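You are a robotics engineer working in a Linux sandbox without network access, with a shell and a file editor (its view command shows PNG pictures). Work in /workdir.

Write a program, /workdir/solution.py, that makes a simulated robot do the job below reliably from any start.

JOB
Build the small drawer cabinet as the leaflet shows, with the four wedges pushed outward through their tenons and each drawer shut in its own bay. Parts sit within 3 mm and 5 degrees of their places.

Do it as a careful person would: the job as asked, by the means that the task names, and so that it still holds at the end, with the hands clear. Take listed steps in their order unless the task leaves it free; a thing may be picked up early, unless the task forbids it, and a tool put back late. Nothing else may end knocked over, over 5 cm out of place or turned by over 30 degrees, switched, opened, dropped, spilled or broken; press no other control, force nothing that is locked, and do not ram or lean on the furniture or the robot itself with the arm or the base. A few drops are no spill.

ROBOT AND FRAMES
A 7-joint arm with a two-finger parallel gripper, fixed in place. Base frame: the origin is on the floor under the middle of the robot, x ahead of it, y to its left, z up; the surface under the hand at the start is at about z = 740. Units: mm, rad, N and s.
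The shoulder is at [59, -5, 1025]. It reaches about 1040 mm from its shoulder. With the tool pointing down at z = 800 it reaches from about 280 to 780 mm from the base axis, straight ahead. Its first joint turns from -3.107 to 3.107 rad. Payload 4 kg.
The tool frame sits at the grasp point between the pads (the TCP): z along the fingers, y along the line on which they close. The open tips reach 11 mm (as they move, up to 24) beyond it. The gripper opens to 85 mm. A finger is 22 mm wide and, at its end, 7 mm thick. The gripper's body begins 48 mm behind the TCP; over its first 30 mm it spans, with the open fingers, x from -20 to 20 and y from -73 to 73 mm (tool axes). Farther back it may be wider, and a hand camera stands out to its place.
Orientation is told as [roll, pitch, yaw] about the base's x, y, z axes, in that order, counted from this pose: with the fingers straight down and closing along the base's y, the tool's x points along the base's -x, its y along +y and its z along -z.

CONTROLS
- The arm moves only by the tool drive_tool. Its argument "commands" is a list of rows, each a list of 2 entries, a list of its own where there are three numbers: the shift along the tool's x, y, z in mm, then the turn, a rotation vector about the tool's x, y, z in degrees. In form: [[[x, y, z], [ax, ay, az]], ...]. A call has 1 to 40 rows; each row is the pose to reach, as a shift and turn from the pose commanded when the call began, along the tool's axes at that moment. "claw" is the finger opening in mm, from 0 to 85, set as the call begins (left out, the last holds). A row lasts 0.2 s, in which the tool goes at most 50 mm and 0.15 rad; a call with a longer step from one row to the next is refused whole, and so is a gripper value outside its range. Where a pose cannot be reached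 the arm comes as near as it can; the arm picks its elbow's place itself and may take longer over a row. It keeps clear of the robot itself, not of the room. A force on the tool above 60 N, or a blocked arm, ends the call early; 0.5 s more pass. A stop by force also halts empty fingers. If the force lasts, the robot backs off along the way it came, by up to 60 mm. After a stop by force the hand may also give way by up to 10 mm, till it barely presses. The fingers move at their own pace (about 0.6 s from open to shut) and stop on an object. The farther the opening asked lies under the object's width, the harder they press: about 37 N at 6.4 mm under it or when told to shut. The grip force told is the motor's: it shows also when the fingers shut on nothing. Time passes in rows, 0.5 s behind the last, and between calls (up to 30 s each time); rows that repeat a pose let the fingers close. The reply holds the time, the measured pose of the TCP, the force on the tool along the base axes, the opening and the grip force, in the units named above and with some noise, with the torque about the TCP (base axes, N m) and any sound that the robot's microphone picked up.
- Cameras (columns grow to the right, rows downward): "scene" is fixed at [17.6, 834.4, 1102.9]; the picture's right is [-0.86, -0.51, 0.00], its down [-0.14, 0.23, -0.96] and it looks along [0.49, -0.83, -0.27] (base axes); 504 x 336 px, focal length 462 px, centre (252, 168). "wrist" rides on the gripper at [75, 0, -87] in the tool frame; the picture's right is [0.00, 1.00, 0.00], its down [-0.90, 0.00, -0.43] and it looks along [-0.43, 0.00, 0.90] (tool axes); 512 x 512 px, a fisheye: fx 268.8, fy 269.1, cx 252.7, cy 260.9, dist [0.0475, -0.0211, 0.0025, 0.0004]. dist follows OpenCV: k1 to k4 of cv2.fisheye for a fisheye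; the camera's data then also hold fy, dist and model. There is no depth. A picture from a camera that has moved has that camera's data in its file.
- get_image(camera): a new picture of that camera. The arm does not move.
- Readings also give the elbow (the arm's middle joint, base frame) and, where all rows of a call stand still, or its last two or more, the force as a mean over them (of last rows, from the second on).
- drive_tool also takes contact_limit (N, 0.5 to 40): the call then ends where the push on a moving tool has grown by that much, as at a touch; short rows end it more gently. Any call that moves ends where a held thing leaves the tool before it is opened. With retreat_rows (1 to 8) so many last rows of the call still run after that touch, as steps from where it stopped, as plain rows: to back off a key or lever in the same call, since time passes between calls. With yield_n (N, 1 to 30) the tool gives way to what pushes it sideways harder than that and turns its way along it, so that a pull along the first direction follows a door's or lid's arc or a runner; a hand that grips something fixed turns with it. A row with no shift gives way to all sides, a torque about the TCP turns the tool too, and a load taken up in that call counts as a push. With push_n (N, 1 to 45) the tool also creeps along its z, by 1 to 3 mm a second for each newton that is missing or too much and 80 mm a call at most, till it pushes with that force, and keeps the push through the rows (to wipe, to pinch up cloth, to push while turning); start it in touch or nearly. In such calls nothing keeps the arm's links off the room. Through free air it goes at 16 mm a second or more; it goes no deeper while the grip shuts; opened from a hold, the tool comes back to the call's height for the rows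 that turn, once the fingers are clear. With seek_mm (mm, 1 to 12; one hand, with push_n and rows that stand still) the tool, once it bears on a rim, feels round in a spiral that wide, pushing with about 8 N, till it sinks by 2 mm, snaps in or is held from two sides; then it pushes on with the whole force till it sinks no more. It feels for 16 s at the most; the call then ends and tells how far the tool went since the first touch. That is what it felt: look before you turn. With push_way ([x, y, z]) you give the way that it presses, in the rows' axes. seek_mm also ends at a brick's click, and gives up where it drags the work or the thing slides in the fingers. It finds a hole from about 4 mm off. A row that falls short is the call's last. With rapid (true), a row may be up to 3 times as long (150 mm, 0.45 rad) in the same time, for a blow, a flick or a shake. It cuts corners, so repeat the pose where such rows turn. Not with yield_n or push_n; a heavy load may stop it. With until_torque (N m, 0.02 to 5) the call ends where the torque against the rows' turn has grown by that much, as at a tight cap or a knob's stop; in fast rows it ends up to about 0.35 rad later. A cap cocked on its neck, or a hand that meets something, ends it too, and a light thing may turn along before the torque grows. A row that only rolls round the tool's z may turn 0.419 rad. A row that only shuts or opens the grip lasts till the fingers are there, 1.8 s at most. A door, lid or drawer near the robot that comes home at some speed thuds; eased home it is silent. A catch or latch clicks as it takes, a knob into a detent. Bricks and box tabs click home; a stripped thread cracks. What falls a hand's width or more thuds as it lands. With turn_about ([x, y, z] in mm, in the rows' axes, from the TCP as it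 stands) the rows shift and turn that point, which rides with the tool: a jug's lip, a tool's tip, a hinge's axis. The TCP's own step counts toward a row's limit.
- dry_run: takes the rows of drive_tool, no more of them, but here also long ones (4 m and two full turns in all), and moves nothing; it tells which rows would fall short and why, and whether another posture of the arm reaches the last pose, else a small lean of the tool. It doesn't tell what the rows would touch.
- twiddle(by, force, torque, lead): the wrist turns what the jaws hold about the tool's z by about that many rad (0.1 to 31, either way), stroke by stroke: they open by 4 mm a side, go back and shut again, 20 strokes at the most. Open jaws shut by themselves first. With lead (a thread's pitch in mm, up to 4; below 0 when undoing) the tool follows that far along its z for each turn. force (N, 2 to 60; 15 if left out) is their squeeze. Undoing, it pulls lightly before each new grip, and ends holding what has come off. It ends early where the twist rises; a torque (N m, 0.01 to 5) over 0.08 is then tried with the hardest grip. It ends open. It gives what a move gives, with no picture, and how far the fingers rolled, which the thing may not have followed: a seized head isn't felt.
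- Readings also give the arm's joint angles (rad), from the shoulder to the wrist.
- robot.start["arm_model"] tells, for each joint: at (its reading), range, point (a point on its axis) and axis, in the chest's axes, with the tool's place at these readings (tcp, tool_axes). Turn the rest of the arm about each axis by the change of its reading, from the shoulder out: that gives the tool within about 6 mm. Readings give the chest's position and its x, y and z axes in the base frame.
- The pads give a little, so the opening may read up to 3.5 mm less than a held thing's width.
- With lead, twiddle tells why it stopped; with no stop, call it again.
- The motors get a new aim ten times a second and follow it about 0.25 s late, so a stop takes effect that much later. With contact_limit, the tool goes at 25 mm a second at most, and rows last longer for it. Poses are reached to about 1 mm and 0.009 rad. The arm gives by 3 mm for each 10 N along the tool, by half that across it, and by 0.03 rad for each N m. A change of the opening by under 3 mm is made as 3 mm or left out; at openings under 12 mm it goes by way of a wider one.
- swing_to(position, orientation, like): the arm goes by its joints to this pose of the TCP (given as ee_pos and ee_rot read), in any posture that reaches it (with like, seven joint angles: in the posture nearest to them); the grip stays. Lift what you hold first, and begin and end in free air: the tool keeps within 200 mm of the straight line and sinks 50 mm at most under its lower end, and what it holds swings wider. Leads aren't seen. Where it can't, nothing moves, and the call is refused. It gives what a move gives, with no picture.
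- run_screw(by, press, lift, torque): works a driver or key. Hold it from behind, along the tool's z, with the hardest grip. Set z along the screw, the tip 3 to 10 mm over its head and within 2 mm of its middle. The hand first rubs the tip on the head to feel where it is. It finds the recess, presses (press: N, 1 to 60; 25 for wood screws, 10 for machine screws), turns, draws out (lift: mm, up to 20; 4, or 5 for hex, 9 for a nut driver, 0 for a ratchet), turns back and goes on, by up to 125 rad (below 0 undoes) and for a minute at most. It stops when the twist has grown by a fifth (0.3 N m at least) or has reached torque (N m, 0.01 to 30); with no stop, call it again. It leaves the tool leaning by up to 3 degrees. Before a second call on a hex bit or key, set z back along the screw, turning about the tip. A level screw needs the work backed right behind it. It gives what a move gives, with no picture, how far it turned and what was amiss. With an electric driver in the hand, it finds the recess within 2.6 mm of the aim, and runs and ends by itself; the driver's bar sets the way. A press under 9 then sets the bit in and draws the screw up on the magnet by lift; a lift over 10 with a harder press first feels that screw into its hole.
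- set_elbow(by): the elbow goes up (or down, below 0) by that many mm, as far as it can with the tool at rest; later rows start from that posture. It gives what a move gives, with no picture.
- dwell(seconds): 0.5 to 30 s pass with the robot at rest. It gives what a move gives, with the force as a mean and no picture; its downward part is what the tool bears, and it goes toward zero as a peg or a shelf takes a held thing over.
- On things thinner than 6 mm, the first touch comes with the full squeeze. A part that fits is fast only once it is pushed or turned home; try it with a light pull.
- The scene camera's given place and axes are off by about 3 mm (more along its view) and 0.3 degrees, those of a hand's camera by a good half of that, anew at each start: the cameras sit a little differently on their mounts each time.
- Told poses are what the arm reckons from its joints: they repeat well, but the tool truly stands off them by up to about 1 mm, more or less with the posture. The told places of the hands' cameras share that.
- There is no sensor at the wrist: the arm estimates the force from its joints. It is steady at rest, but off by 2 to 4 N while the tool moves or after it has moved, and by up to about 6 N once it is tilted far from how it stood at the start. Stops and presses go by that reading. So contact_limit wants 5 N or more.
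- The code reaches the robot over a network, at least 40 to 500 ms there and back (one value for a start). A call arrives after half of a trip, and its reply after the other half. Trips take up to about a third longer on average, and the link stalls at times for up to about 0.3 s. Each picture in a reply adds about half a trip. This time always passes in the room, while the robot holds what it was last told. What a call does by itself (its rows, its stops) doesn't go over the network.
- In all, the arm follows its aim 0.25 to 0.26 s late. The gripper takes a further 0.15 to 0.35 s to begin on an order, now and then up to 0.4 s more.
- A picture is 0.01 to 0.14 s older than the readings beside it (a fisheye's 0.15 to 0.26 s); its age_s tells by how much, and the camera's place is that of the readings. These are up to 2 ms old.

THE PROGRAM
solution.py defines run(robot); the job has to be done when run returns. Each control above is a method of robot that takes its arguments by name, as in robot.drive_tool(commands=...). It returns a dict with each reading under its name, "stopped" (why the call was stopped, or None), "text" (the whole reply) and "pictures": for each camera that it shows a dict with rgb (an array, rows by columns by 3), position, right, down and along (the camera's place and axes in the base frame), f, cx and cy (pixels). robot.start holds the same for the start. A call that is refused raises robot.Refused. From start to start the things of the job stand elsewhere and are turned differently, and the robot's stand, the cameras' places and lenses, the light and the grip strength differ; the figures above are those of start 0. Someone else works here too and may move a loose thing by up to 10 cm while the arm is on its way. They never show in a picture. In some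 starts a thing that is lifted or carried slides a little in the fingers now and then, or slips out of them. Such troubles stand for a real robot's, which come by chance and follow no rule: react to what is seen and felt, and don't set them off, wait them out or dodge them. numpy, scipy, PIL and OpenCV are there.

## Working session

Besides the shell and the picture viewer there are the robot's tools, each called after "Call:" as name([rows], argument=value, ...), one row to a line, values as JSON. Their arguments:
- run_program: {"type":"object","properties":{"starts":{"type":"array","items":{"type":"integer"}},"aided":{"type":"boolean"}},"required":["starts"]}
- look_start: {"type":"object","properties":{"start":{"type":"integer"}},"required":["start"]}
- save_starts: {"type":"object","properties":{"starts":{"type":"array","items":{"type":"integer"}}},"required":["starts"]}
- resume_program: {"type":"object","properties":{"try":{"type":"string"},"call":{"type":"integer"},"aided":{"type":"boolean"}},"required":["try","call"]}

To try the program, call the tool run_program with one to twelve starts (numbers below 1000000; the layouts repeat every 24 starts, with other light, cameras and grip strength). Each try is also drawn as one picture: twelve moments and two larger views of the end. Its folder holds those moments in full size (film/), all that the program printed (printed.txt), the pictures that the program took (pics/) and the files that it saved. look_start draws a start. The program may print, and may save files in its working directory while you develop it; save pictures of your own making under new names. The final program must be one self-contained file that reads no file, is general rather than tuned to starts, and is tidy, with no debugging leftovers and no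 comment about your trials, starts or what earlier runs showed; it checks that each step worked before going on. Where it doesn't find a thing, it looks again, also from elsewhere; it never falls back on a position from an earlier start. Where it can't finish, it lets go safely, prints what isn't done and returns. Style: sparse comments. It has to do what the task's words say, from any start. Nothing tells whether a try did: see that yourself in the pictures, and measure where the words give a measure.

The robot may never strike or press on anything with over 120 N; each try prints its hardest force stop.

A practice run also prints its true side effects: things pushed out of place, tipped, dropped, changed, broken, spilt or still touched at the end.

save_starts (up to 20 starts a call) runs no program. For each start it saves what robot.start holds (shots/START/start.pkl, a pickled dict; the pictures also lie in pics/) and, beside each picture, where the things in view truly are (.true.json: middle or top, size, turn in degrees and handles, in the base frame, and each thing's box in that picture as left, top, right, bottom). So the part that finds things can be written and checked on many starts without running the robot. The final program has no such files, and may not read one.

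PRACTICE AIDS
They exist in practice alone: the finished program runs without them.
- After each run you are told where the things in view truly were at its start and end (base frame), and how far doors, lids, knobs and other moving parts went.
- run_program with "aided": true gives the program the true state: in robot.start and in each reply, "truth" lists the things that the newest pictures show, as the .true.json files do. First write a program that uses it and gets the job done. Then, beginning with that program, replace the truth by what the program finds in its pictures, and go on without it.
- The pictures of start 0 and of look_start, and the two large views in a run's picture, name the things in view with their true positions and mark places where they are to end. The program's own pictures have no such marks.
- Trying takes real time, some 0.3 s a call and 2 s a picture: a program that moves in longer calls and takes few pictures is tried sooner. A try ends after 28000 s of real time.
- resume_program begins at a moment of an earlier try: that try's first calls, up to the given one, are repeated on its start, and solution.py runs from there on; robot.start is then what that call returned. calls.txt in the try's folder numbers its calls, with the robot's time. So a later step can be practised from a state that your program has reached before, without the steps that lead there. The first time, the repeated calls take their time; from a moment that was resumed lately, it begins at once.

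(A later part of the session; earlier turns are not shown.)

```bash
cd /workdir && cat src/f_hand*
```

```text
# ---------------------------------------------------------------- looking and handling

class Worker:
    """Moves about, keeps the layout up to date, and takes and sets down things."""

    def __init__(self, robot):
        self.arm = Arm(robot)
        self.chain, self.layout = self.arm.chain, Layout(self.arm.chain)
        self.finder = self.held = self.grip = self.gripped = self.hold = self.feet = None
        self.droop = 0.0

    def planner(self, opening=None):
        gaps = {round(min(self.arm.gap, 85))} | ({round(opening)} if opening is not None else set())
        body = [gripper_balls(gap) for gap in gaps]
        if not self.held:
            lost = [(T, box) for t in self.layout.things if t.lost for T in self.slots(t) for box in SHAPES[t.kind].boxes]
            return Planner(self.chain, self.layout.solids(extra=lost), np.vstack(body), 45)
        for droop in {0, self.droop / 2, self.droop}:
            body.append(moved_balls(self.hold @ frame(-droop * self.grip.up), self.held.shape.balls()))
        return Planner(self.chain, self.layout.solids(self.held), np.vstack(body), 32, self.layout.hazard)

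    def reach(self, T, then=(), opening=None, easy=False):
        """Goes to a pose if there is a way. The fingers take their opening on the way if they have room for it."""
        arm = self.arm
        arm.raise_elbow()
        late = opening is not None and self.planner(opening).clearance(arm.aim) < min(3, self.planner().clearance(arm.aim))
        poses = self.planner(None if late else opening).route(arm.q, arm.aim, T, then, easy)
        if poses is None:
            return False
        arrived = arm.glide(poses, **({} if opening is None or late else {'claw': float(opening)}))
        if arm.reply['stopped']:
            raise Trouble('the arm was stopped on its way')
        if late and arrived:
            arm.claw(opening)
        arm.settle()
        return arrived

    def unwind(self, goal=None):
        """Takes the hand high up, and the arm back to its usual posture, from where a goal is easy to reach."""
        def over(T, radius):
            azimuth, (heading, tilt) = np.clip(self.chain.polar(T[:3, 3])[1], -0.5, 0.9), tool_state(T)[3:]
            return tool_pose(*self.chain.place(radius, azimuth), 1190 if self.held else 1130, heading, tilt / 3)

        arm = self.arm
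        for radius in (440, 520, 370):
            high, planner = over(arm.aim, radius), self.planner()
            poses = planner.route(arm.q, arm.aim, high) or planner.route(None, arm.aim, high)
            if poses and arm.glide(poses):
                usual = high if self.held else self.lookout(self.chain.polar(high[:3, 3])[1], radius, 1130, 0)
                with contextlib.suppress(arm.robot.Refused):
                    return arm.swing(usual if goal is None else over(goal, radius))

    def go(self, T, then=(), opening=None):
        if not self.reach(T, then, opening):
            note('no route', pose(T), self.arm.q)  # dbg
            self.unwind(T)
            if not self.reach(T, then, opening):
                self.layout.barred.append(T)
                raise Trouble('the arm finds no way')

    def lookout(self, azimuth, radius, height, tilt):
        return tool_pose(*self.chain.place(radius, azimuth), height, azimuth, np.radians(tilt))

    def scan(self, xs, radius, height, tilt):
        """Pictures from above, in the directions of these places along the table."""
        views = []
        for x in xs:
            azimuth = min(1.25, self.chain.polar(apply(self.layout.room, (x, 0, 0)))[1])
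            if self.reach(self.lookout(azimuth, radius, height, tilt), opening=0):
                views.append(self.arm.look())
        return views

    def outlooks(self, thing, distance, earlier, across, side):
        """Poses from where a thing shows well, the best first."""
        planner, cover = self.planner(), self.layout.cover(thing, self.held)
        points = apply(thing.T, grid(*np.linspace(thing.shape.lo + 3, thing.shape.hi - 3, 3).T))
        centre, azimuth, options = thing.centre, self.chain.polar(thing.centre)[1], []
        for turn, tilt, scale in itertools.product(range(-150, 181, 30), (-20, 0, 20, 40, 58), (1, 1.3, 1.7)):
            T = tool_pose(0, 0, 0, azimuth + np.radians(turn), np.radians(tilt))
            T = shifted(T, centre - apply(T, (75 - 0.11 * distance * scale, 0, distance * scale - 87)))
            if self.chain.slack(T) < 8 or planner.clearance(T, 20) < 20:
                continue
            eye = (T @ self.arm.hand_eye)[:3, 3]
            shift, angle = apart(self.arm.aim, T)
            held = [(T @ self.hold, box) for box in self.held.shape.boxes] if self.held else []
            price = shift / 500 + angle / 150 + abs(turn) / 300 + abs(tilt) / 70 + 2 * scale + self.chain.strain(T)
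            price += 6 * Boxes(cover + held).hide(eye, points).mean()
            price += sum(2.5 * np.exp(-(apart(view.tool, T)[1] / 60) ** 2) for view in earlier)
            if across is not None:
                price += 5 * max(0, 0.55 - abs(unit(eye - centre) @ across))
            if side is not None:
                price += 4 * np.arccos(unit(eye - centre) @ unit(side))
            options.append((price, T))
        return [T for _, T in sorted(options, key=lambda option: option[0])]

    def watch(self, thing, distance, earlier=(), across=None, side=None):
        """A picture of a thing from near by, taken otherwise than the earlier ones."""
        for count in (5, 15):
            poses = self.outlooks(thing, distance, earlier, across, side)[:count]
            for easy, T in itertools.product((True, False), poses):
                if self.reach(T, opening=None if self.held or self.arm.gap < 32 else 0, easy=easy):
                    view = self.arm.look()
                    if self.held:
                        self.held.T = view.tool @ self.hold
                    return view
            note('no view')  # dbg
            if poses:
                self.unwind()
        raise Unseen(f'no view of the {thing.kind}')

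    def calibrate(self):
        arm = self.arm
        arm.move(shifted(arm.aim, Z * max(0, 1090 - arm.aim[2, 3])), claw=85.0)
        arm.swing(self.lookout(np.radians(30), 400, 1120, 10))
        for azimuth in (50, 10, 70, None):
            if arm.calibrate(arm.look()):
                return
            if azimuth is None:
                raise Failure('the fingers do not show in the hand camera')
            self.go(self.lookout(np.radians(azimuth), 490, 1120, 12))

    def find_rack(self):
        arm, views = self.arm, []
        for azimuth in (30, 62, 5, 72, -25):
            self.go(self.lookout(np.radians(azimuth), 490, 1120, 12), opening=0)
            views.append(arm.look())
            self.finder = Finder(views)
            found = views[1:] and self.finder.find(views, 'kit', (frame((0, 0, TABLE)), (-400, 1000, -800, 1000)), [], 8)
            if found:
                return views, frame((*found[0].T[:2, 3], TABLE), yaw_of(found[0].T))
        raise Trouble('the rack is nowhere to be seen')

    def collect(self, views, kinds):
        """Adds the things of these kinds that the views show, and returns the kinds that are still missing."""
        layout, missing = self.layout, []
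        for kind in dict.fromkeys(kinds):
            need = kinds.count(kind)
            fits = self.finder.find(views, kind, (layout.room, (-280, 860, -240, 400)), layout.cover(), 2 * need + 1)
            layout.things += [Thing(kind, fit.T) for fit in fits[:need]]
            missing += [kind] * (need - len(fits))
        return missing

    def sweeps(self):
        """Pictures of the whole table, from one side after another."""
        views = []
        for xs, *stance in (((-120, 120, 330, 520), 660, 1050, 22), ((600, 350, 100, -150), 430, 1060, 5),
                            ((-200, 0, 220, 420, 640), 610, 1000, 45), ((680, 430, 200, -50), 590, 1010, 0)):
            views = views[-5:] + self.scan(xs, *stance)
            yield views

    def hunt(self, views, kinds):
        for views in itertools.chain([views], self.sweeps()):
            kinds = self.collect(views, kinds)
            if not kinds:
                return
        raise Trouble('not found: ' + ', '.join(kinds))

    def survey(self):
        layout = self.layout
        views, room = self.find_rack()
        layout.furnish(room)
        layout.things = [Thing(kind, room @ T, racked=True) for kind, T in RACKED]
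        layout.walls.append((room, (320, 860, 150, 470, 0, 270)))
        views += self.scan((-100, 130, 360, 600), 590, 1090, 14)
        self.hunt(views, ['plinth'])
        plinth = layout.cabinet = layout.things[-1]
        if not self.confirm(plinth):
            raise Trouble('the plinth does not show clearly')
        note('height', plinth.T[2, 3])  # dbg
        if abs(plinth.T[2, 3] - TABLE) < 2.5:
            plinth.T = level(plinth.T, room)
        self.finder.depth_doubt = 0.0
        layout.furnish(Fit(views, SHAPES['kit'], level(room, plinth.T), spread(5, 5, 0, 0, 0, 1), plinth.boxes()).T)
        layout.things = [Thing(kind, layout.room @ T, racked=True) for kind, T in RACKED] + [plinth]
        self.hunt(views, ['top', 'shelf', 'shelf', *DRAWERS, *['wedge'] * 4])
        layout.leaflet = self.finder.leaflet(views, layout.room, layout.cover())
        layout.furniture += layout.leaflet
        for thing in layout.things:
            thing.unsure = thing.kind == 'wedge'
        for thing in layout.things:  # dbg
            note(thing.kind, pose(inv(layout.room) @ thing.T), versus(thing))  # dbg

    def follow(self, thing, views, reach=6.0):
        """Measures a thing that should be about where it was. Tells whether it is."""
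        size = np.linalg.norm((thing.shape.hi - thing.shape.lo)[:2])
        limits = sliding(thing.T, reach, self.finder.depth_doubt, min(8.0, 110 * reach / size))
        if thing.racked:
            limits = spread(2.5 * reach if thing.kind == 'back' else 2.5, 2.5, 0.3, 0.7, 0.7, 1.5)
        fit = Fit(views, thing.shape, thing.T, limits, self.layout.cover(thing), (0, 0, 0) if thing.racked else None)
        note('follow', thing.kind, round(fit.score, 2), fit.count, pose(inv(thing.T) @ fit.T), versus(thing, fit.T))  # dbg
        merit = fit.score + (0.12 * self.finder.marked(views, 'wedge', fit.T, []) if thing.kind == 'wedge' else 0)
        if merit > (0.33 if thing.racked or self.layout.fallen(thing) else 0.45) and fit.count > 20:
            thing.T = fit.T
            return True
        return False

    def refind(self, thing, view):
        """Looks round the place where a loose thing was."""
        area = frame((*thing.T[:2, 3], self.layout.room[2, 3])), (-220, 220, -220, 220)
        fits = self.finder.find([view], thing.kind, area, self.layout.cover(thing))
        if fits:
            note('moved', thing.kind, pose(inv(thing.T) @ fits[0].T))  # dbg
            thing.T = fits[0].T
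        return bool(fits)

    def review(self, view, *without):
        """Follows the loose things that a picture shows well."""
        for thing in self.layout.things:
            if thing.racked or thing in without or thing.shape is not SHAPES[thing.kind] or self.layout.fallen(thing):
                continue
            points = apply(thing.T, grid(*np.linspace(thing.shape.lo, thing.shape.hi, 4).T[:2], [thing.shape.hi[2] / 2]))
            if (np.linalg.norm(thing.centre - view.eye) < 330
                    and view.sees(points, Boxes(self.layout.cover(thing))).mean() > 0.9):
                thing.unsure = not self.follow(thing, [view], 4.0)
                if thing.unsure:
                    self.refind(thing, view)

    def confirm(self, thing):
        """Looks at an upright thing from near by. Tells whether its place and its front are sure."""
        views = []
        for _ in range(3):
            across = {'wedge': thing.T[:3, 0], 'plinth': thing.T[:3, 1]}.get(thing.kind)
            view = self.watch(thing, max(150, 0.8 * thing.shape.size), views, across)
            views.append(view)
            if not self.follow(thing, [view]):
                if not thing.racked and (self.refind(thing, view) or self.refind(thing, self.watch(thing, 330, views))):
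                    views = []
                elif len(views) > 1:
                    return False
                continue
            self.review(view, thing)
            if thing.kind not in MARKS and thing.kind != 'wedge':
                return True
            fit = self.finder.prove(views, thing.kind, thing.T, self.layout.cover(thing), 4.0)
            note('inspect', thing.kind, round(fit.score, 2), round(fit.lead, 2), versus(thing, fit.T))  # dbg
            if fit.merit > 0.47 and fit.lead > 0.07:
                thing.T = fit.T
                return True
        return False

    def inspect(self, thing):
        """Makes sure where a thing lies, and looks for it if it is not where it was."""
        if not thing.lost and not self.layout.fallen(thing) and not self.confirm(thing):
            note('TROUBLE (gone)', thing.kind)  # dbg
            thing.lost = True
        if thing.lost and not self.seek(thing):
            raise Failure(f'the {thing.kind} is nowhere to be seen')
        thing.unsure = thing.lost = False

    def update(self):
        """Looks at the things that are in doubt."""
        for _ in self.layout.things:
            for thing in sorted((t for t in self.layout.things if t.unsure or t.lost), key=lambda t: not t.lost)[:1]:
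                thing.unsure = False
                with contextlib.suppress(Unseen):
                    self.inspect(thing)

    def slots(self, thing):
        """The free places in the rack that a part fits in."""
        poses = [self.layout.room @ T for kind, T in RACKED if kind == thing.kind]
        return [T for T in poses if all(apart(T, other.T)[0] > 9 for other in self.layout.things if other is not thing)]

    def peer(self, thing, distance, reach, **how):
        """Looks for a part round where it is thought to be, from places side by side."""
        layout, views = self.layout, [self.watch(thing, distance, **how)]
        middle, planner = self.arm.aim, self.planner()
        for angle in np.radians([20, 110, 200, 290]):
            step = views[0].camera[:3, :2] @ (np.cos(angle), np.sin(angle)) * distance / 5
            poses = [shifted(middle, offset) for offset in (step, step + 30 * Z, step / 2, step + 60 * Z)]
            if any(planner.clearance(T) > 20 and self.reach(T, easy=True) for T in poses):
                views.append(self.arm.look())
        if len(views) < 3:
            raise Unseen(f'no room to look at the {thing.kind}')
        dump(self, thing, views, reach)  # dbg
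        drawings = [(T, (-55, 55, -22, 0, 45, 310)) for T, _ in layout.leaflet]
        return Sighting(self.finder, views, thing.kind, thing.centre, reach, layout.cover(thing) + drawings,
                        layout.solids(thing, extra=drawings), self.slots(thing))

    def examine(self, thing, first):
        """Looks from the side too at a part that a sighting seems to show. Tells whether it is there."""
        shape, sightings, pool = SHAPES[thing.kind], [first], first.likeliest()
        note('sighted', thing.kind, len(first.cloud), [(round(float(f.merit), 2), round(lean_of(f.T))) for f in pool], pool and (pose(pool[0].T).round(), versus(thing, pool[0].T)))  # dbg
        if not pool or pool[0].merit < 0.52:
            return False
        thing.T, thing.shape = pool[0].T, shape
        for _ in range(2):
            across = unit(np.cross(thing.T[:3, np.argmax(shape.hi - shape.lo)] + 0.01 * X, Z))
            with contextlib.suppress(Unseen):
                sightings.append(self.peer(thing, max(190, shape.size), shape.size / 2 + 40, across=across,
                                           earlier=[sighting.views[0] for sighting in sightings[1:]]))
                pool += sightings[-1].likeliest([fit.T for fit in pool[:3]])
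            checks = max(([sighting.check(fit) for sighting in sightings] for fit in pool),
                         key=lambda fits: sum(fit.merit for fit in fits))
            best, second = sorted(checks + checks[:1] * (len(checks) < 2), key=lambda fit: -fit.merit)[:2]
            note('examine', [round(float(f.merit), 2) for f in checks], best.bonus, pose(best.T).round(), versus(thing, best.T))  # dbg
            thing.T = best.T
            if second.merit > 0.75 and thing.kind != 'wedge':
                break
        reach = 25 if thing.kind == 'back' else 8
        thing.racked = lean_of(best.T) < 4 and any(apart(best.T, slot)[0] < reach for slot in first.slots)
        return best.merit > 0.7 and second.merit > 0.55

    def seek(self, thing):
        """Looks for a part that may lie anyhow, first where it was last and then all over the table."""
        room, was = self.layout.room, thing.T
        haze = Shape((-130, 130, -130, 130, 0, max(60, 0.8 * thing.shape.hi[2])))
        last = np.r_[thing.centre[:2], room[2, 3]]
        places = sorted(apply(room, grid(span(-160, 740, 225), (-110, 90, 290), [0])), key=lambda p: np.linalg.norm(p - last))
        looks = [(place, Z) for place in (last, *places)]
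        looks[5:5] = [(last, room[:3, :3] @ side) for side in ((0, -1, 1), (0, 1, 1.5))]
        try:
            for place, side in looks:
                thing.T, thing.shape, thing.racked = frame(place), haze, False
                with contextlib.suppress(Unseen):
                    if self.examine(thing, self.peer(thing, 260, 230, side=side)):
                        was = thing.T
                        return True
        finally:
            thing.T, thing.shape = was, SHAPES[thing.kind]
        return False

    def take(self, thing, grip, squared=False):
        """Grips a thing. With squared, the fingers stand as if it were level."""
        def poses():
            T = level(thing.T, thing.T) if squared else thing.T
            return T, hand_at(T, grip, grip.away), T @ grip.T

        arm, (planned, above, G) = self.arm, poses()
        self.go(above, [G], grip.opening)
        view = arm.look()
        there = self.follow(thing, [view], 4.0)
        if not there or apart(planned, thing.T)[0] > 5:
            thing.lost = not there and self.layout.fallen(thing)
            raise Trouble(f'the {thing.kind} has moved')
        self.review(view, thing)
        if any(other.unsure for other in self.layout.things):
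            raise Trouble('something has been moved')
        T, above, G = poses()
        if self.layout.pick_price(T, grip, self.layout.solids(thing), -0.5) == np.inf:
            raise Trouble(f'something is in the way of the {thing.kind}')
        if arm.drive([above] + line(above, G, 5) + [G], contact_limit=12.0):
            reached = arm.tool
            arm.claw(0)
            note('gripped', thing.kind, 'gap', arm.gap, 'off', pose(inv(G) @ reached), 'F', arm.force)  # dbg
            if abs(arm.gap - grip.width) < 3:
                self.held, self.grip, self.droop = thing, grip, 0.0
                if not squared:
                    thing.origin = thing.T
                self.hold = self.gripped = pinched(grip, reached, thing.T)
                self.feet = self.see_feet(arm.look()) if thing.kind == 'back' else {}
                return
        arm.claw(grip.opening)
        arm.move(above)
        thing.lost = True
        raise Trouble(f'the {thing.kind} could not be gripped')

    def lift(self):
        arm = self.arm
        heights = (60, 40) if self.held.racked else (36,)
        height = next((h for h in heights if self.chain.slack(shifted(arm.aim, Z * h)) > 10), 25)
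        low, high = shifted(arm.aim, Z * 20), shifted(arm.aim, Z * height)
        arm.glide(line(arm.aim, low, 7) + line(low, high, 15))
        self.check_grip()
        if self.held.kind == 'back' and self.see_held(arm.look()) < 0.3:
            self.droop = 15.0
            raise Trouble('the back has slid in the fingers')

    def gripping(self):
        return self.held is not None and abs(self.arm.gap - self.grip.width) < 3

    def check_grip(self):
        if not self.gripping():
            raise Trouble(f'the {self.held.kind} has slipped out')

    def see_feet(self, view):
        """For each lower corner of the held back that shows: how much of an edge there is, by offset."""
        cover = self.layout.cover(self.held) + gripper_boxes(view.tool, view.gap)
        found = [Edges(view.of_hand(), foot, view.tool @ self.gripped, cover, 16) for foot in FEET]
        return {k: gaussian_filter1d(e.peaks()[0].mean(0), 1.5) for k, e in enumerate(found) if e.count > 3}

    def has_slid(self, view):
        """Whether a corner of the held back shows elsewhere than when it was gripped."""
        feet = self.see_feet(view)
        for k in feet.keys() & self.feet.keys():
            offsets = np.linspace(-16, 16, len(feet[k]))
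            alike = np.correlate(feet[k], self.feet[k] * np.exp(-0.5 * (offsets / 6) ** 2), 'same')
            note('foot', k, offsets[alike.argmax()], (alike[np.abs(offsets) <= 1].max() * 100).round(1), (alike.max() * 100).round(1), offsets[self.feet[k].argmax()], self.feet[k].max().round(2), offsets[feet[k].argmax()], feet[k].max().round(2))  # dbg
            if alike[np.abs(offsets) <= 1].max() < 0.25 * alike.max():
                return True
        return False

    def see_held(self, view, reach=9.0):
        """Measures how the held thing lies in the fingers, which leave it free only in the plane of the pads."""
        self.check_grip()
        thing, closing = self.held, np.abs(self.grip.T[:3, 1]).round()
        T, pivot = view.tool @ self.gripped, inv(self.gripped)[:3, 3]
        cover = self.layout.cover(thing) + gripper_boxes(view.tool, view.gap)

        def fitted(shifts, turn, coarse):
            limits = spread(*np.where(closing, 0.6, shifts), *np.where(closing, turn, 0.25))
            return Fit([view.of_hand()], thing.shape, T, limits, cover, pivot, coarse)

        edge_on = thing.kind in EDGE_ON and self.grip.width < 10
        if edge_on or thing.kind == 'wedge':
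            fit, wide = fitted((1.2, 1.2, 0), 0, False), fitted((0, reach, 0), 0, thing.kind == 'wedge')
        else:
            fit, wide = fitted(1.2, 0.8, False), fitted(reach, 9, True)
        note('held', thing.kind, round(fit.score, 2), round(wide.score, 2), fit.count, pose(inv(T) @ fit.T), pose(inv(T) @ wide.T), versus(thing, fit.T), 'nominal', versus(thing, T))  # dbg
        if not edge_on and wide.score > fit.score + 0.05:
            fit, self.gripped = wide, inv(view.tool) @ wide.T
        thing.T = fit.T if fit.score > 0.25 else T
        self.hold = inv(view.tool) @ thing.T
        return fit.score

    def let_go(self, way):
        arm, thing = self.arm, self.held
        thing.T, self.held = arm.tool @ self.hold, None
        arm.claw(release_opening(self.grip))
        arm.glide(line(arm.aim, shifted(arm.aim, way * 0.3), 8) + line(shifted(arm.aim, way * 0.3), shifted(arm.aim, way), 20))

    def set_down(self, T):
        """Sets the held thing down, unless it meets something on the way there. Tells whether it did."""
        arm, thing, rolled = self.arm, self.held, self.grip.up[2] < 0.5
        height = (80 if thing.kind == 'back' else 45) + self.droop
        self.go(shifted(T, Z * height) @ inv(self.hold), [T @ inv(self.hold)])
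        self.check_grip()
        view = arm.look()
        if not rolled:
            self.see_held(view)
        thing.T = view.tool @ self.hold
        self.review(view, thing)
        high, low = arm.aim, shifted(T, -Z * 0.7) @ inv(self.hold)
        arm.move(shifted(low, Z * (height - 20)), 15)
        arm.drive(line(arm.aim, low, 4) + [low], contact_limit=12.0)
        self.check_grip()
        early = (arm.tool - low)[2, 3] > (8 if thing.kind in EDGE_ON else 5) + self.droop
        if early and apart(T, thing.origin)[0] > 1:
            note('TROUBLE (early)', arm.tool[2, 3] - low[2, 3])  # dbg
            arm.move(high, 12)
            for other in self.layout.crowd(moved_balls(T, thing.shape.balls()), 110, thing, self.layout.cabinet):
                other.unsure = True
            return False
        over = Z * (apply(T, thing.shape.corners)[:, 2].max() + 40 - low[2, 3])
        self.let_go(over if rolled else (hand_at(T, self.grip, self.grip.away) - T @ self.grip.T)[:3, 3])
        thing.T, thing.lost = T, rolled or early or self.droop > 0
        return True

    def drag(self, thing, T, way):
        """Presses the fingertips on a thing and draws it along."""
        arm = self.arm
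        self.go(shifted(T, 30 * Z), [T, shifted(T, way)], 0)
        arm.move(shifted(T, 5 * Z), 8)
        rows = [arm.aim] * 7 + line(arm.aim, shifted(arm.aim, way), 5)
        arm.drive(rows + rows[-1:], push_n=7.0, push_way=(-arm.aim[2, :3]).tolist())
        note('dragged', thing.kind, way, pose(inv(shifted(T, way)) @ arm.tool), arm.force, arm.reply['text'][:300])  # dbg
        arm.move(shifted(arm.aim, 35 * Z), 12)
        arm.aim, thing.T, thing.lost = arm.tool, shifted(thing.T, way), True

    def carry(self, thing, grip, T):
        self.take(thing, grip)
        self.lift()
        if not self.set_down(T):
            self.set_down(thing.origin)
            raise Trouble(f'something lies where the {thing.kind} was to go')
        thing.racked = False
```

```bash
cd /workdir && cat src/d_arm*
```

```text
# ---------------------------------------------------------------- the arm

class Trouble(Exception):
    """A step didn't work out."""


class Unseen(Trouble):
    """There is no place to look at a thing from."""


class Failure(Exception):
    """The job can't go on."""


def tool_pose(x, y, z, heading, tilt):
    """The fingers close along a level line, and lean by tilt towards the heading of the camera's side."""
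    c, s, ct, st = np.cos(heading), np.sin(heading), np.cos(tilt), np.sin(tilt)
    return np.array([[c * ct, s, c * st, x], [s * ct, -c, s * st, y], [st, 0, -ct, z], [0, 0, 0, 1]])


def tool_state(T):
    heading = np.arctan2(T[0, 1], -T[1, 1])
    return np.r_[T[:3, 3], heading, np.arctan2(T[0, 2] * np.cos(heading) + T[1, 2] * np.sin(heading), -T[2, 2])]


def between(A, B, share):
    turn = Rotation.from_matrix(A[:3, :3].T @ B[:3, :3]).as_rotvec()
    return frame(A[:3, 3] + share * (B - A)[:3, 3], rot=A[:3, :3] @ spin(turn * share))


def line(A, B, step=35.0, turn=7.4):
    """Poses from just after A up to B, in steps of so many mm and degrees at the most."""
    count = int(max(1, *np.ceil(np.divide(apart(A, B), (step, turn)))))
    return [between(A, B, k / count) for k in range(1, count + 1)]


# the robot's own mast and the head on it
MAST = Boxes([(frame(), (-50, -40, 149, 159, 700, 1600)), (frame(), (-70, 40, 75, 285, 1455, 1590))])


class Chain:
    """The joints. They follow a path as the arm does, by the least joint motion."""

    def __init__(self, start):
        model = start['arm_model']
        chest = frame(start['chest position'], rot=np.array(start['chest axes']).T)
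        self.at, self.range = np.array(model['at']), np.array(model['range'])
        self.points, self.axes = apply(chest, model['point']), unit(np.array(model['axis']) @ chest[:3, :3].T)
        self.tool = chest @ frame(model['tcp'], rot=Rotation.from_matrix(np.array(model['tool_axes']).T).as_matrix())
        self.shoulder = np.r_[self.points[0, :2], self.points[1, 2]]
        self.hand = np.linalg.norm(self.points[5] - self.tool[:3, 3])
        self.range += np.outer([0.05, 0.05, 0.05, 0.03, 0.08, 0.04, 0], (1, -1))
        self.range[3, 0] = 0.22

    def forward(self, q):
        R, t, points, axes = np.eye(3), np.zeros(3), [], []
        for point, axis, turn in zip(self.points, self.axes, spin(self.axes * (q - self.at)[:, None])):
            points.append(R @ point + t)
            axes.append(R @ axis)
            R = R @ turn
            t = points[-1] - R @ point
        return frame(t, rot=R) @ self.tool, np.array(points), np.array(axes)

    def follow(self, q, T):
        """The joints and their places at a nearby pose, or None where one comes to its end."""
        before = q
        for _ in range(6):
            now, points, axes = self.forward(q)
            error = np.r_[(T - now)[:3, 3] / 1000, Rotation.from_matrix(T[:3, :3] @ now[:3, :3].T).as_rotvec()]
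            if np.abs(error).max() < 0.002:
                fine = (q >= self.range[:, 0]).all() and (q <= self.range[:, 1]).all()
                return (q, points) if fine and np.abs(q - before).max() < 0.7 else None
            J = np.hstack([np.cross(axes, now[:3, 3] - points) / 1000, axes]).T
            step = J.T @ np.linalg.solve(J @ J.T + 1e-6 * np.eye(6), error)
            if not self.range[6, 0] < q[6] + step[6] < self.range[6, 1]:
                J[:, 6] = 0
                step = J.T @ np.linalg.solve(J @ J.T + 1e-6 * np.eye(6), error)
            q = q + step
        return None

    def wrist(self, T):
        """With the elbow up: the wrist's distance from the shoulder, and the forearm's axes, along and inward."""
        wrist = T[:3, 3] - self.hand * T[:3, 2] - self.shoulder
        d = np.linalg.norm(wrist)
        c = np.clip((d * d + FOREARM ** 2 - UPPER_ARM ** 2) / (2 * d * FOREARM), -1, 1)
        s, out, up = np.sqrt(1 - c * c), wrist / d, unit(Z - wrist * wrist[2] / d ** 2)
        return d, c * out - s * up, -s * out - c * up

    def slack(self, T):
        """By how many mm the wrist lies within the arm's reach."""
        d, forearm, _ = self.wrist(T)
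        return min(d - 250, 728 - d, 200 * (1.97 - np.arccos(np.clip(forearm @ T[:3, 2], -1, 1))))

    def strain(self, T):
        """A price for a wrist that is straight or bent backwards, where its joints spin."""
        _, forearm, inward = self.wrist(T)
        return 6 * max(0, 0.35 - np.arctan2(inward @ T[:3, 2], forearm @ T[:3, 2]))

    def sag(self, q):
        """How far the elbow can rise with the wrist at rest, without coming near the mast."""
        points = self.forward(q)[1]
        axis = unit(points[5] - self.shoulder)
        hub = self.shoulder + axis * (axis @ (points[3] - self.shoulder))
        top = hub + unit(Z - axis * axis[2]) * np.linalg.norm(points[3] - hub)
        near = MAST.distance(np.array([top, points[3]])).min(0)
        return top[2] - points[3, 2] if near[0] > min(70, near[1]) else 0.0

    def polar(self, point):
        x, y = point[:2] - self.shoulder[:2]
        return np.hypot(x, y), np.arctan2(y, x)

    def place(self, radius, azimuth):
        return self.shoulder[0] + radius * np.cos(azimuth), self.shoulder[1] + radius * np.sin(azimuth)


class Planner:
    """Finds a way for a body (balls in the tool's frame) among solids."""

    def __init__(self, chain, solids, body, step, hazard=None):
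        self.chain, self.solids, self.body, self.step, self.hazard = chain, solids, body, step, hazard
        self.random = np.random.default_rng(0)

    def clearance(self, T, enough=30.0):
        return self.solids.clearance(np.c_[apply(T, self.body[:, :3]), self.body[:, 3]], enough)

    def posture(self, q, poses):
        """The joints after the poses, or None where the arm can't follow or its links come too near."""
        def links(points):
            return np.vstack([np.linspace(points[2], points[3], 3), np.linspace(points[3], points[5], 6)[1:]])

        least = min(63, MAST.distance(links(self.chain.forward(q)[1])).min() - 1)
        for T in poses:
            found = self.chain.follow(q, T)
            if found is None:
                return None
            q, points = found[0], links(found[1])
            if MAST.distance(points).min() < least or self.solids.clearance(np.c_[points, np.full(8, 58.0)]) < 5:
                return None
        return q

    def sketch(self, a, b):
        """A random way between two states in radius, azimuth, height, heading and tilt."""
        pick, chance = self.random.uniform, lambda p: self.random.random() < p
        b = b.copy()
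        if chance(0.35):
            b[3] -= 2 * np.pi * np.sign(b[3] - a[3] + 1e-9)
        low = min(a[2], b[2])
        height = low + (max(1150, a[2], b[2]) - low) * pick() ** 2
        rise, sink, out, back = a.copy(), b.copy(), a.copy(), b.copy()
        for near, via in ((rise, out), (sink, back)):
            if chance(0.5):
                via[0] = pick(340, 640)
            if chance(0.25):
                via[1] += pick(-0.4, 0.4)
            if chance(0.3):
                via[4] *= pick(-0.2, 0.6)
            if height < via[2] and chance(0.35):
                near[:2], via[2] = via[:2], height
            else:
                via[2] = max(via[2], height)
                near[2] += (via[2] - near[2]) * self.random.choice([0, 1, pick()])
        if chance(0.5):
            out[3], back[3] = a[3] + np.sort(pick(0, 1, 2)) * (b[3] - a[3])
        return np.array([a, rise, out, back, sink, b])

    def lengths(self, way):
        d = np.diff(way, axis=0)
        shift = np.sqrt(d[:, 0] ** 2 + (d[:, 1] * np.maximum(way[1:, 0], way[:-1, 0])) ** 2 + d[:, 2] ** 2)
        return np.maximum(shift / self.step, np.hypot(d[:, 3], d[:, 4]) / 0.13)

    def effort(self, way):
        if self.hazard is None:
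            return np.ceil(self.lengths(way)).sum()
        radius, azimuth, height = np.linspace(way[:-1], way[1:], 7).T[:3]
        return self.lengths(way) @ (1 + self.hazard(np.stack([*self.chain.place(radius, azimuth), height], -1)).mean(1))

    def route(self, q, A, B, then=(), easy=False):
        """Poses from A to B, from where the arm can go on through the poses then. Without q, joints don't count."""
        def clear(way, margin):
            counts = np.ceil(self.lengths(way) - 1e-6).astype(int)
            states = [s for p, r, n in zip(way, way[1:], counts) for s in np.linspace(p, r, n + 1)[1:]]
            poses = [tool_pose(*self.chain.place(*s[:2]), *s[2:]) for s in states[:-1]]
            if not self.blocked(poses, ends, margin, 0.12):
                poses = [T for P, Q in zip([A] + poses, poses + [B]) for T in line(P, Q, 48)]
                return None if self.blocked(self.close_passes([A] + poses), ends, 4, 0.04) else poses

        def followed(poses, twists):
            if q is None:
                return True
            last = self.posture(q, poses + after)
            return last is not None and (np.abs(last[[2, 4]]) < np.maximum(twists, np.abs(q[[2, 4]]))).all()

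        a, b = (np.r_[self.chain.polar(s), s[2:]] for s in (tool_state(A), tool_state(B)))
        b[3] = a[3] + wrap(b[3] - a[3])
        ways = sorted([np.array([a, b])] + [self.sketch(a, b) for _ in range(600)], key=self.effort)
        ends = [(T[:3, 3], T[:3, :3], self.clearance(T) - 1) for T in (A, B)]
        after = [T for P, Q in zip([B, *then], then) for T in line(P, Q)]
        for margin, twists in ((22, (1.5, 1.5)), (10, (1.5, 2.2)), (5, (2.2, 3.0)))[:1 if easy else 3]:
            misses, skip = {}, {}
            for k, way in enumerate(ways):
                turn = round(way[-1, 3], 2)
                poses = k >= skip.get(turn, 0) and clear(way, margin)
                if poses and followed(poses, twists):
                    for other in self.variants(way) if self.hazard and len(way) > 2 else ():
                        safer = clear(other, margin)
                        if safer and followed(safer, twists):
                            way[:], poses = other, safer
                    return poses
                if poses:
                    misses[turn] = misses.get(turn, 0) + 1
                    skip[turn] = k + 4 * misses[turn]
        return None

    def variants(self, way):
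        """Ways that take less effort than a way does at the time, and differ less and less from it."""
        for size in np.linspace(1.2, 0.3, 320):
            other, first = way.copy(), self.random.integers(1, 5)
            step = size * self.random.normal(size=5) * (50, 0.09, 50, 0.4, 0.15) * (self.random.random(5) < 0.45)
            other[first:min(5, first + self.random.integers(1, 5))] += step
            if self.effort(other) < 0.99 * self.effort(way):
                yield other

    def close_passes(self, poses):
        """More poses in those steps in which a thin thing could be skipped."""
        gaps = [self.clearance(T) for T in poses]
        return [T for P, Q, a, b in zip(poses, poses[1:], gaps, gaps[1:]) if a + b < apart(P, Q) @ np.array([1, 2.5])
                for T in line(P, Q, 6, 2)[:-1]]

    def blocked(self, poses, ends, margin, growth):
        """Whether a pose comes too near. From the ends on, the gap has to grow to the margin."""
        for k in self.random.permutation(len(poses)):
            T = poses[k]
            need = min(margin, *(gap + growth * (np.linalg.norm(T[:3, 3] - p) + 40 * np.abs(T[:3, :3] - R).max())
                                 for p, R, gap in ends))
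            if self.chain.slack(T) < 0 or self.clearance(T, margin) < need:
                return True
        return False


class Arm:
    """The robot's controls, and the pose that it was last told to take (aim)."""

    def __init__(self, robot):
        self.robot, self.chain, self.mount = robot, Chain(robot.start), np.eye(4)
        self.read(robot.start)
        self.aim, self.raised = self.tool, None
        hand_eye = inv(self.tool) @ camera_pose(robot.start['pictures']['wrist'])
        self.hand_eye = HAND_EYE if np.less(apart(hand_eye, HAND_EYE), (2.5, 0.6)).all() else hand_eye

    def read(self, reply):
        self.tool = frame(reply['ee_pos'], rot=Rotation.from_euler('xyz', reply['ee_rot']).as_matrix() @ READ_ZERO)
        self.gap, self.q = reply['finger_gap'], np.array(reply['joint angles'])
        self.force, self.reply = np.array(reply['force']), reply

    def drive(self, poses, **options):
        """Goes through the poses and tells whether it got to the last."""
        for first in range(0, len(poses), 40):
            start = self.aim
            rows = [inv(start) @ T for T in poses[first:first + 40]]
            commands = [[T[:3, 3].tolist(), Rotation.from_matrix(T[:3, :3]).as_rotvec(degrees=True).tolist()]
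                        for T in rows]
            self.read(self.robot.drive_tool(commands=commands, **options))
            last = start @ rows[-1]
            self.aim = frame(last[:3, 3], rot=Rotation.from_matrix(last[:3, :3]).as_matrix())
            shift, turn = apart(self.aim, self.tool)
            if self.reply['stopped'] or shift > 7 or turn > 4:
                note('stop', self.reply['stopped'], 'off %.1f %.1f' % (shift, turn), self.force, self.q)  # dbg
                self.aim = self.halt([start] + poses[first:first + 40])
                return False
        return True

    def halt(self, poses):
        """The aim after a stop: on the poses' line, as far along as the tool got."""
        way = [T for A, B in zip(poses, poses[1:]) for T in line(A, B, 0.3 if apart(A, self.tool)[0] < 12 else 50)]
        nearest = min(way, key=lambda T: np.linalg.norm((T - self.tool)[:3, 3]))
        return nearest if np.less(apart(nearest, self.tool), (2.5, 1.5)).all() else self.tool

    def settle(self):
        """In free air: draws the remembered aim towards the measured pose."""
        step = inv(self.aim) @ self.tool
        self.aim = nudged(self.aim, 0.25 * np.r_[step[:3, 3], Rotation.from_matrix(step[:3, :3]).as_rotvec()])

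    def glide(self, poses, **options):
        """Like drive, but it sets off and comes to rest gently."""
        poses = [between(self.aim, poses[0], 0.35)] + poses
        return self.drive(poses[:-1] + [between(*poses[-2:], 0.7)] + poses[-1:] * 2, **options)

    def move(self, T, step=30.0, **options):
        return self.glide(line(self.aim, T, step), **options)

    def claw(self, opening):
        self.drive([self.aim], claw=float(opening))

    def raise_elbow(self):
        sag = self.chain.sag(self.q)
        if sag > 15 and self.reply is not self.raised:
            before = self.q  # dbg
            self.read(self.robot.set_elbow(by=float(min(sag + 5, 400))))
            self.raised = self.reply
            note('elbow', round(sag), round(self.chain.sag(self.q)), before, self.q, pose(inv(self.aim) @ self.tool))  # dbg
            if apart(self.aim, self.tool)[0] > 2.5:
                self.aim = self.tool

    def swing(self, T):
        """Goes to a high pose with the elbow up."""
        azimuth = self.chain.polar(T[:3, 3])[1]
        like = [azimuth, 0.35, 0, 1.4, 0, 1.4, wrap(tool_state(T)[3] - azimuth)]
        angles = Rotation.from_matrix(T[:3, :3] @ READ_ZERO).as_euler('xyz')
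        self.read(self.robot.swing_to(position=T[:3, 3].tolist(), orientation=angles.tolist(),
                                      like=list(map(float, like))))
        self.aim = T if apart(T, self.tool)[0] < 4 else self.tool

    def calibrate(self, view):
        """Corrects the camera's told place by where the open fingers show. Tells whether they do."""
        view, limits = view.of_hand(), spread(6, 6, 6, 0.3, 0.3, 0.3)
        fit = Fit([view], pads_shape(), view.tool, limits, (), self.hand_eye[:3, 3])
        fit = Fit([view], pads_shape(), fit.T, limits, (), self.hand_eye[:3, 3], False)
        if fit.score > 0.7:
            self.mount[:] = inv(view.told) @ view.tool @ inv(fit.T) @ view.told
        note('calibrated', round(fit.score, 2), pose(self.mount))  # dbg
        return fit.score > 0.7

    def look(self):
        view = View(self.robot.get_image(camera='wrist')['pictures']['wrist'], self.hand_eye, self.gap, self.mount)
        self.tool = view.tool
        return view
```

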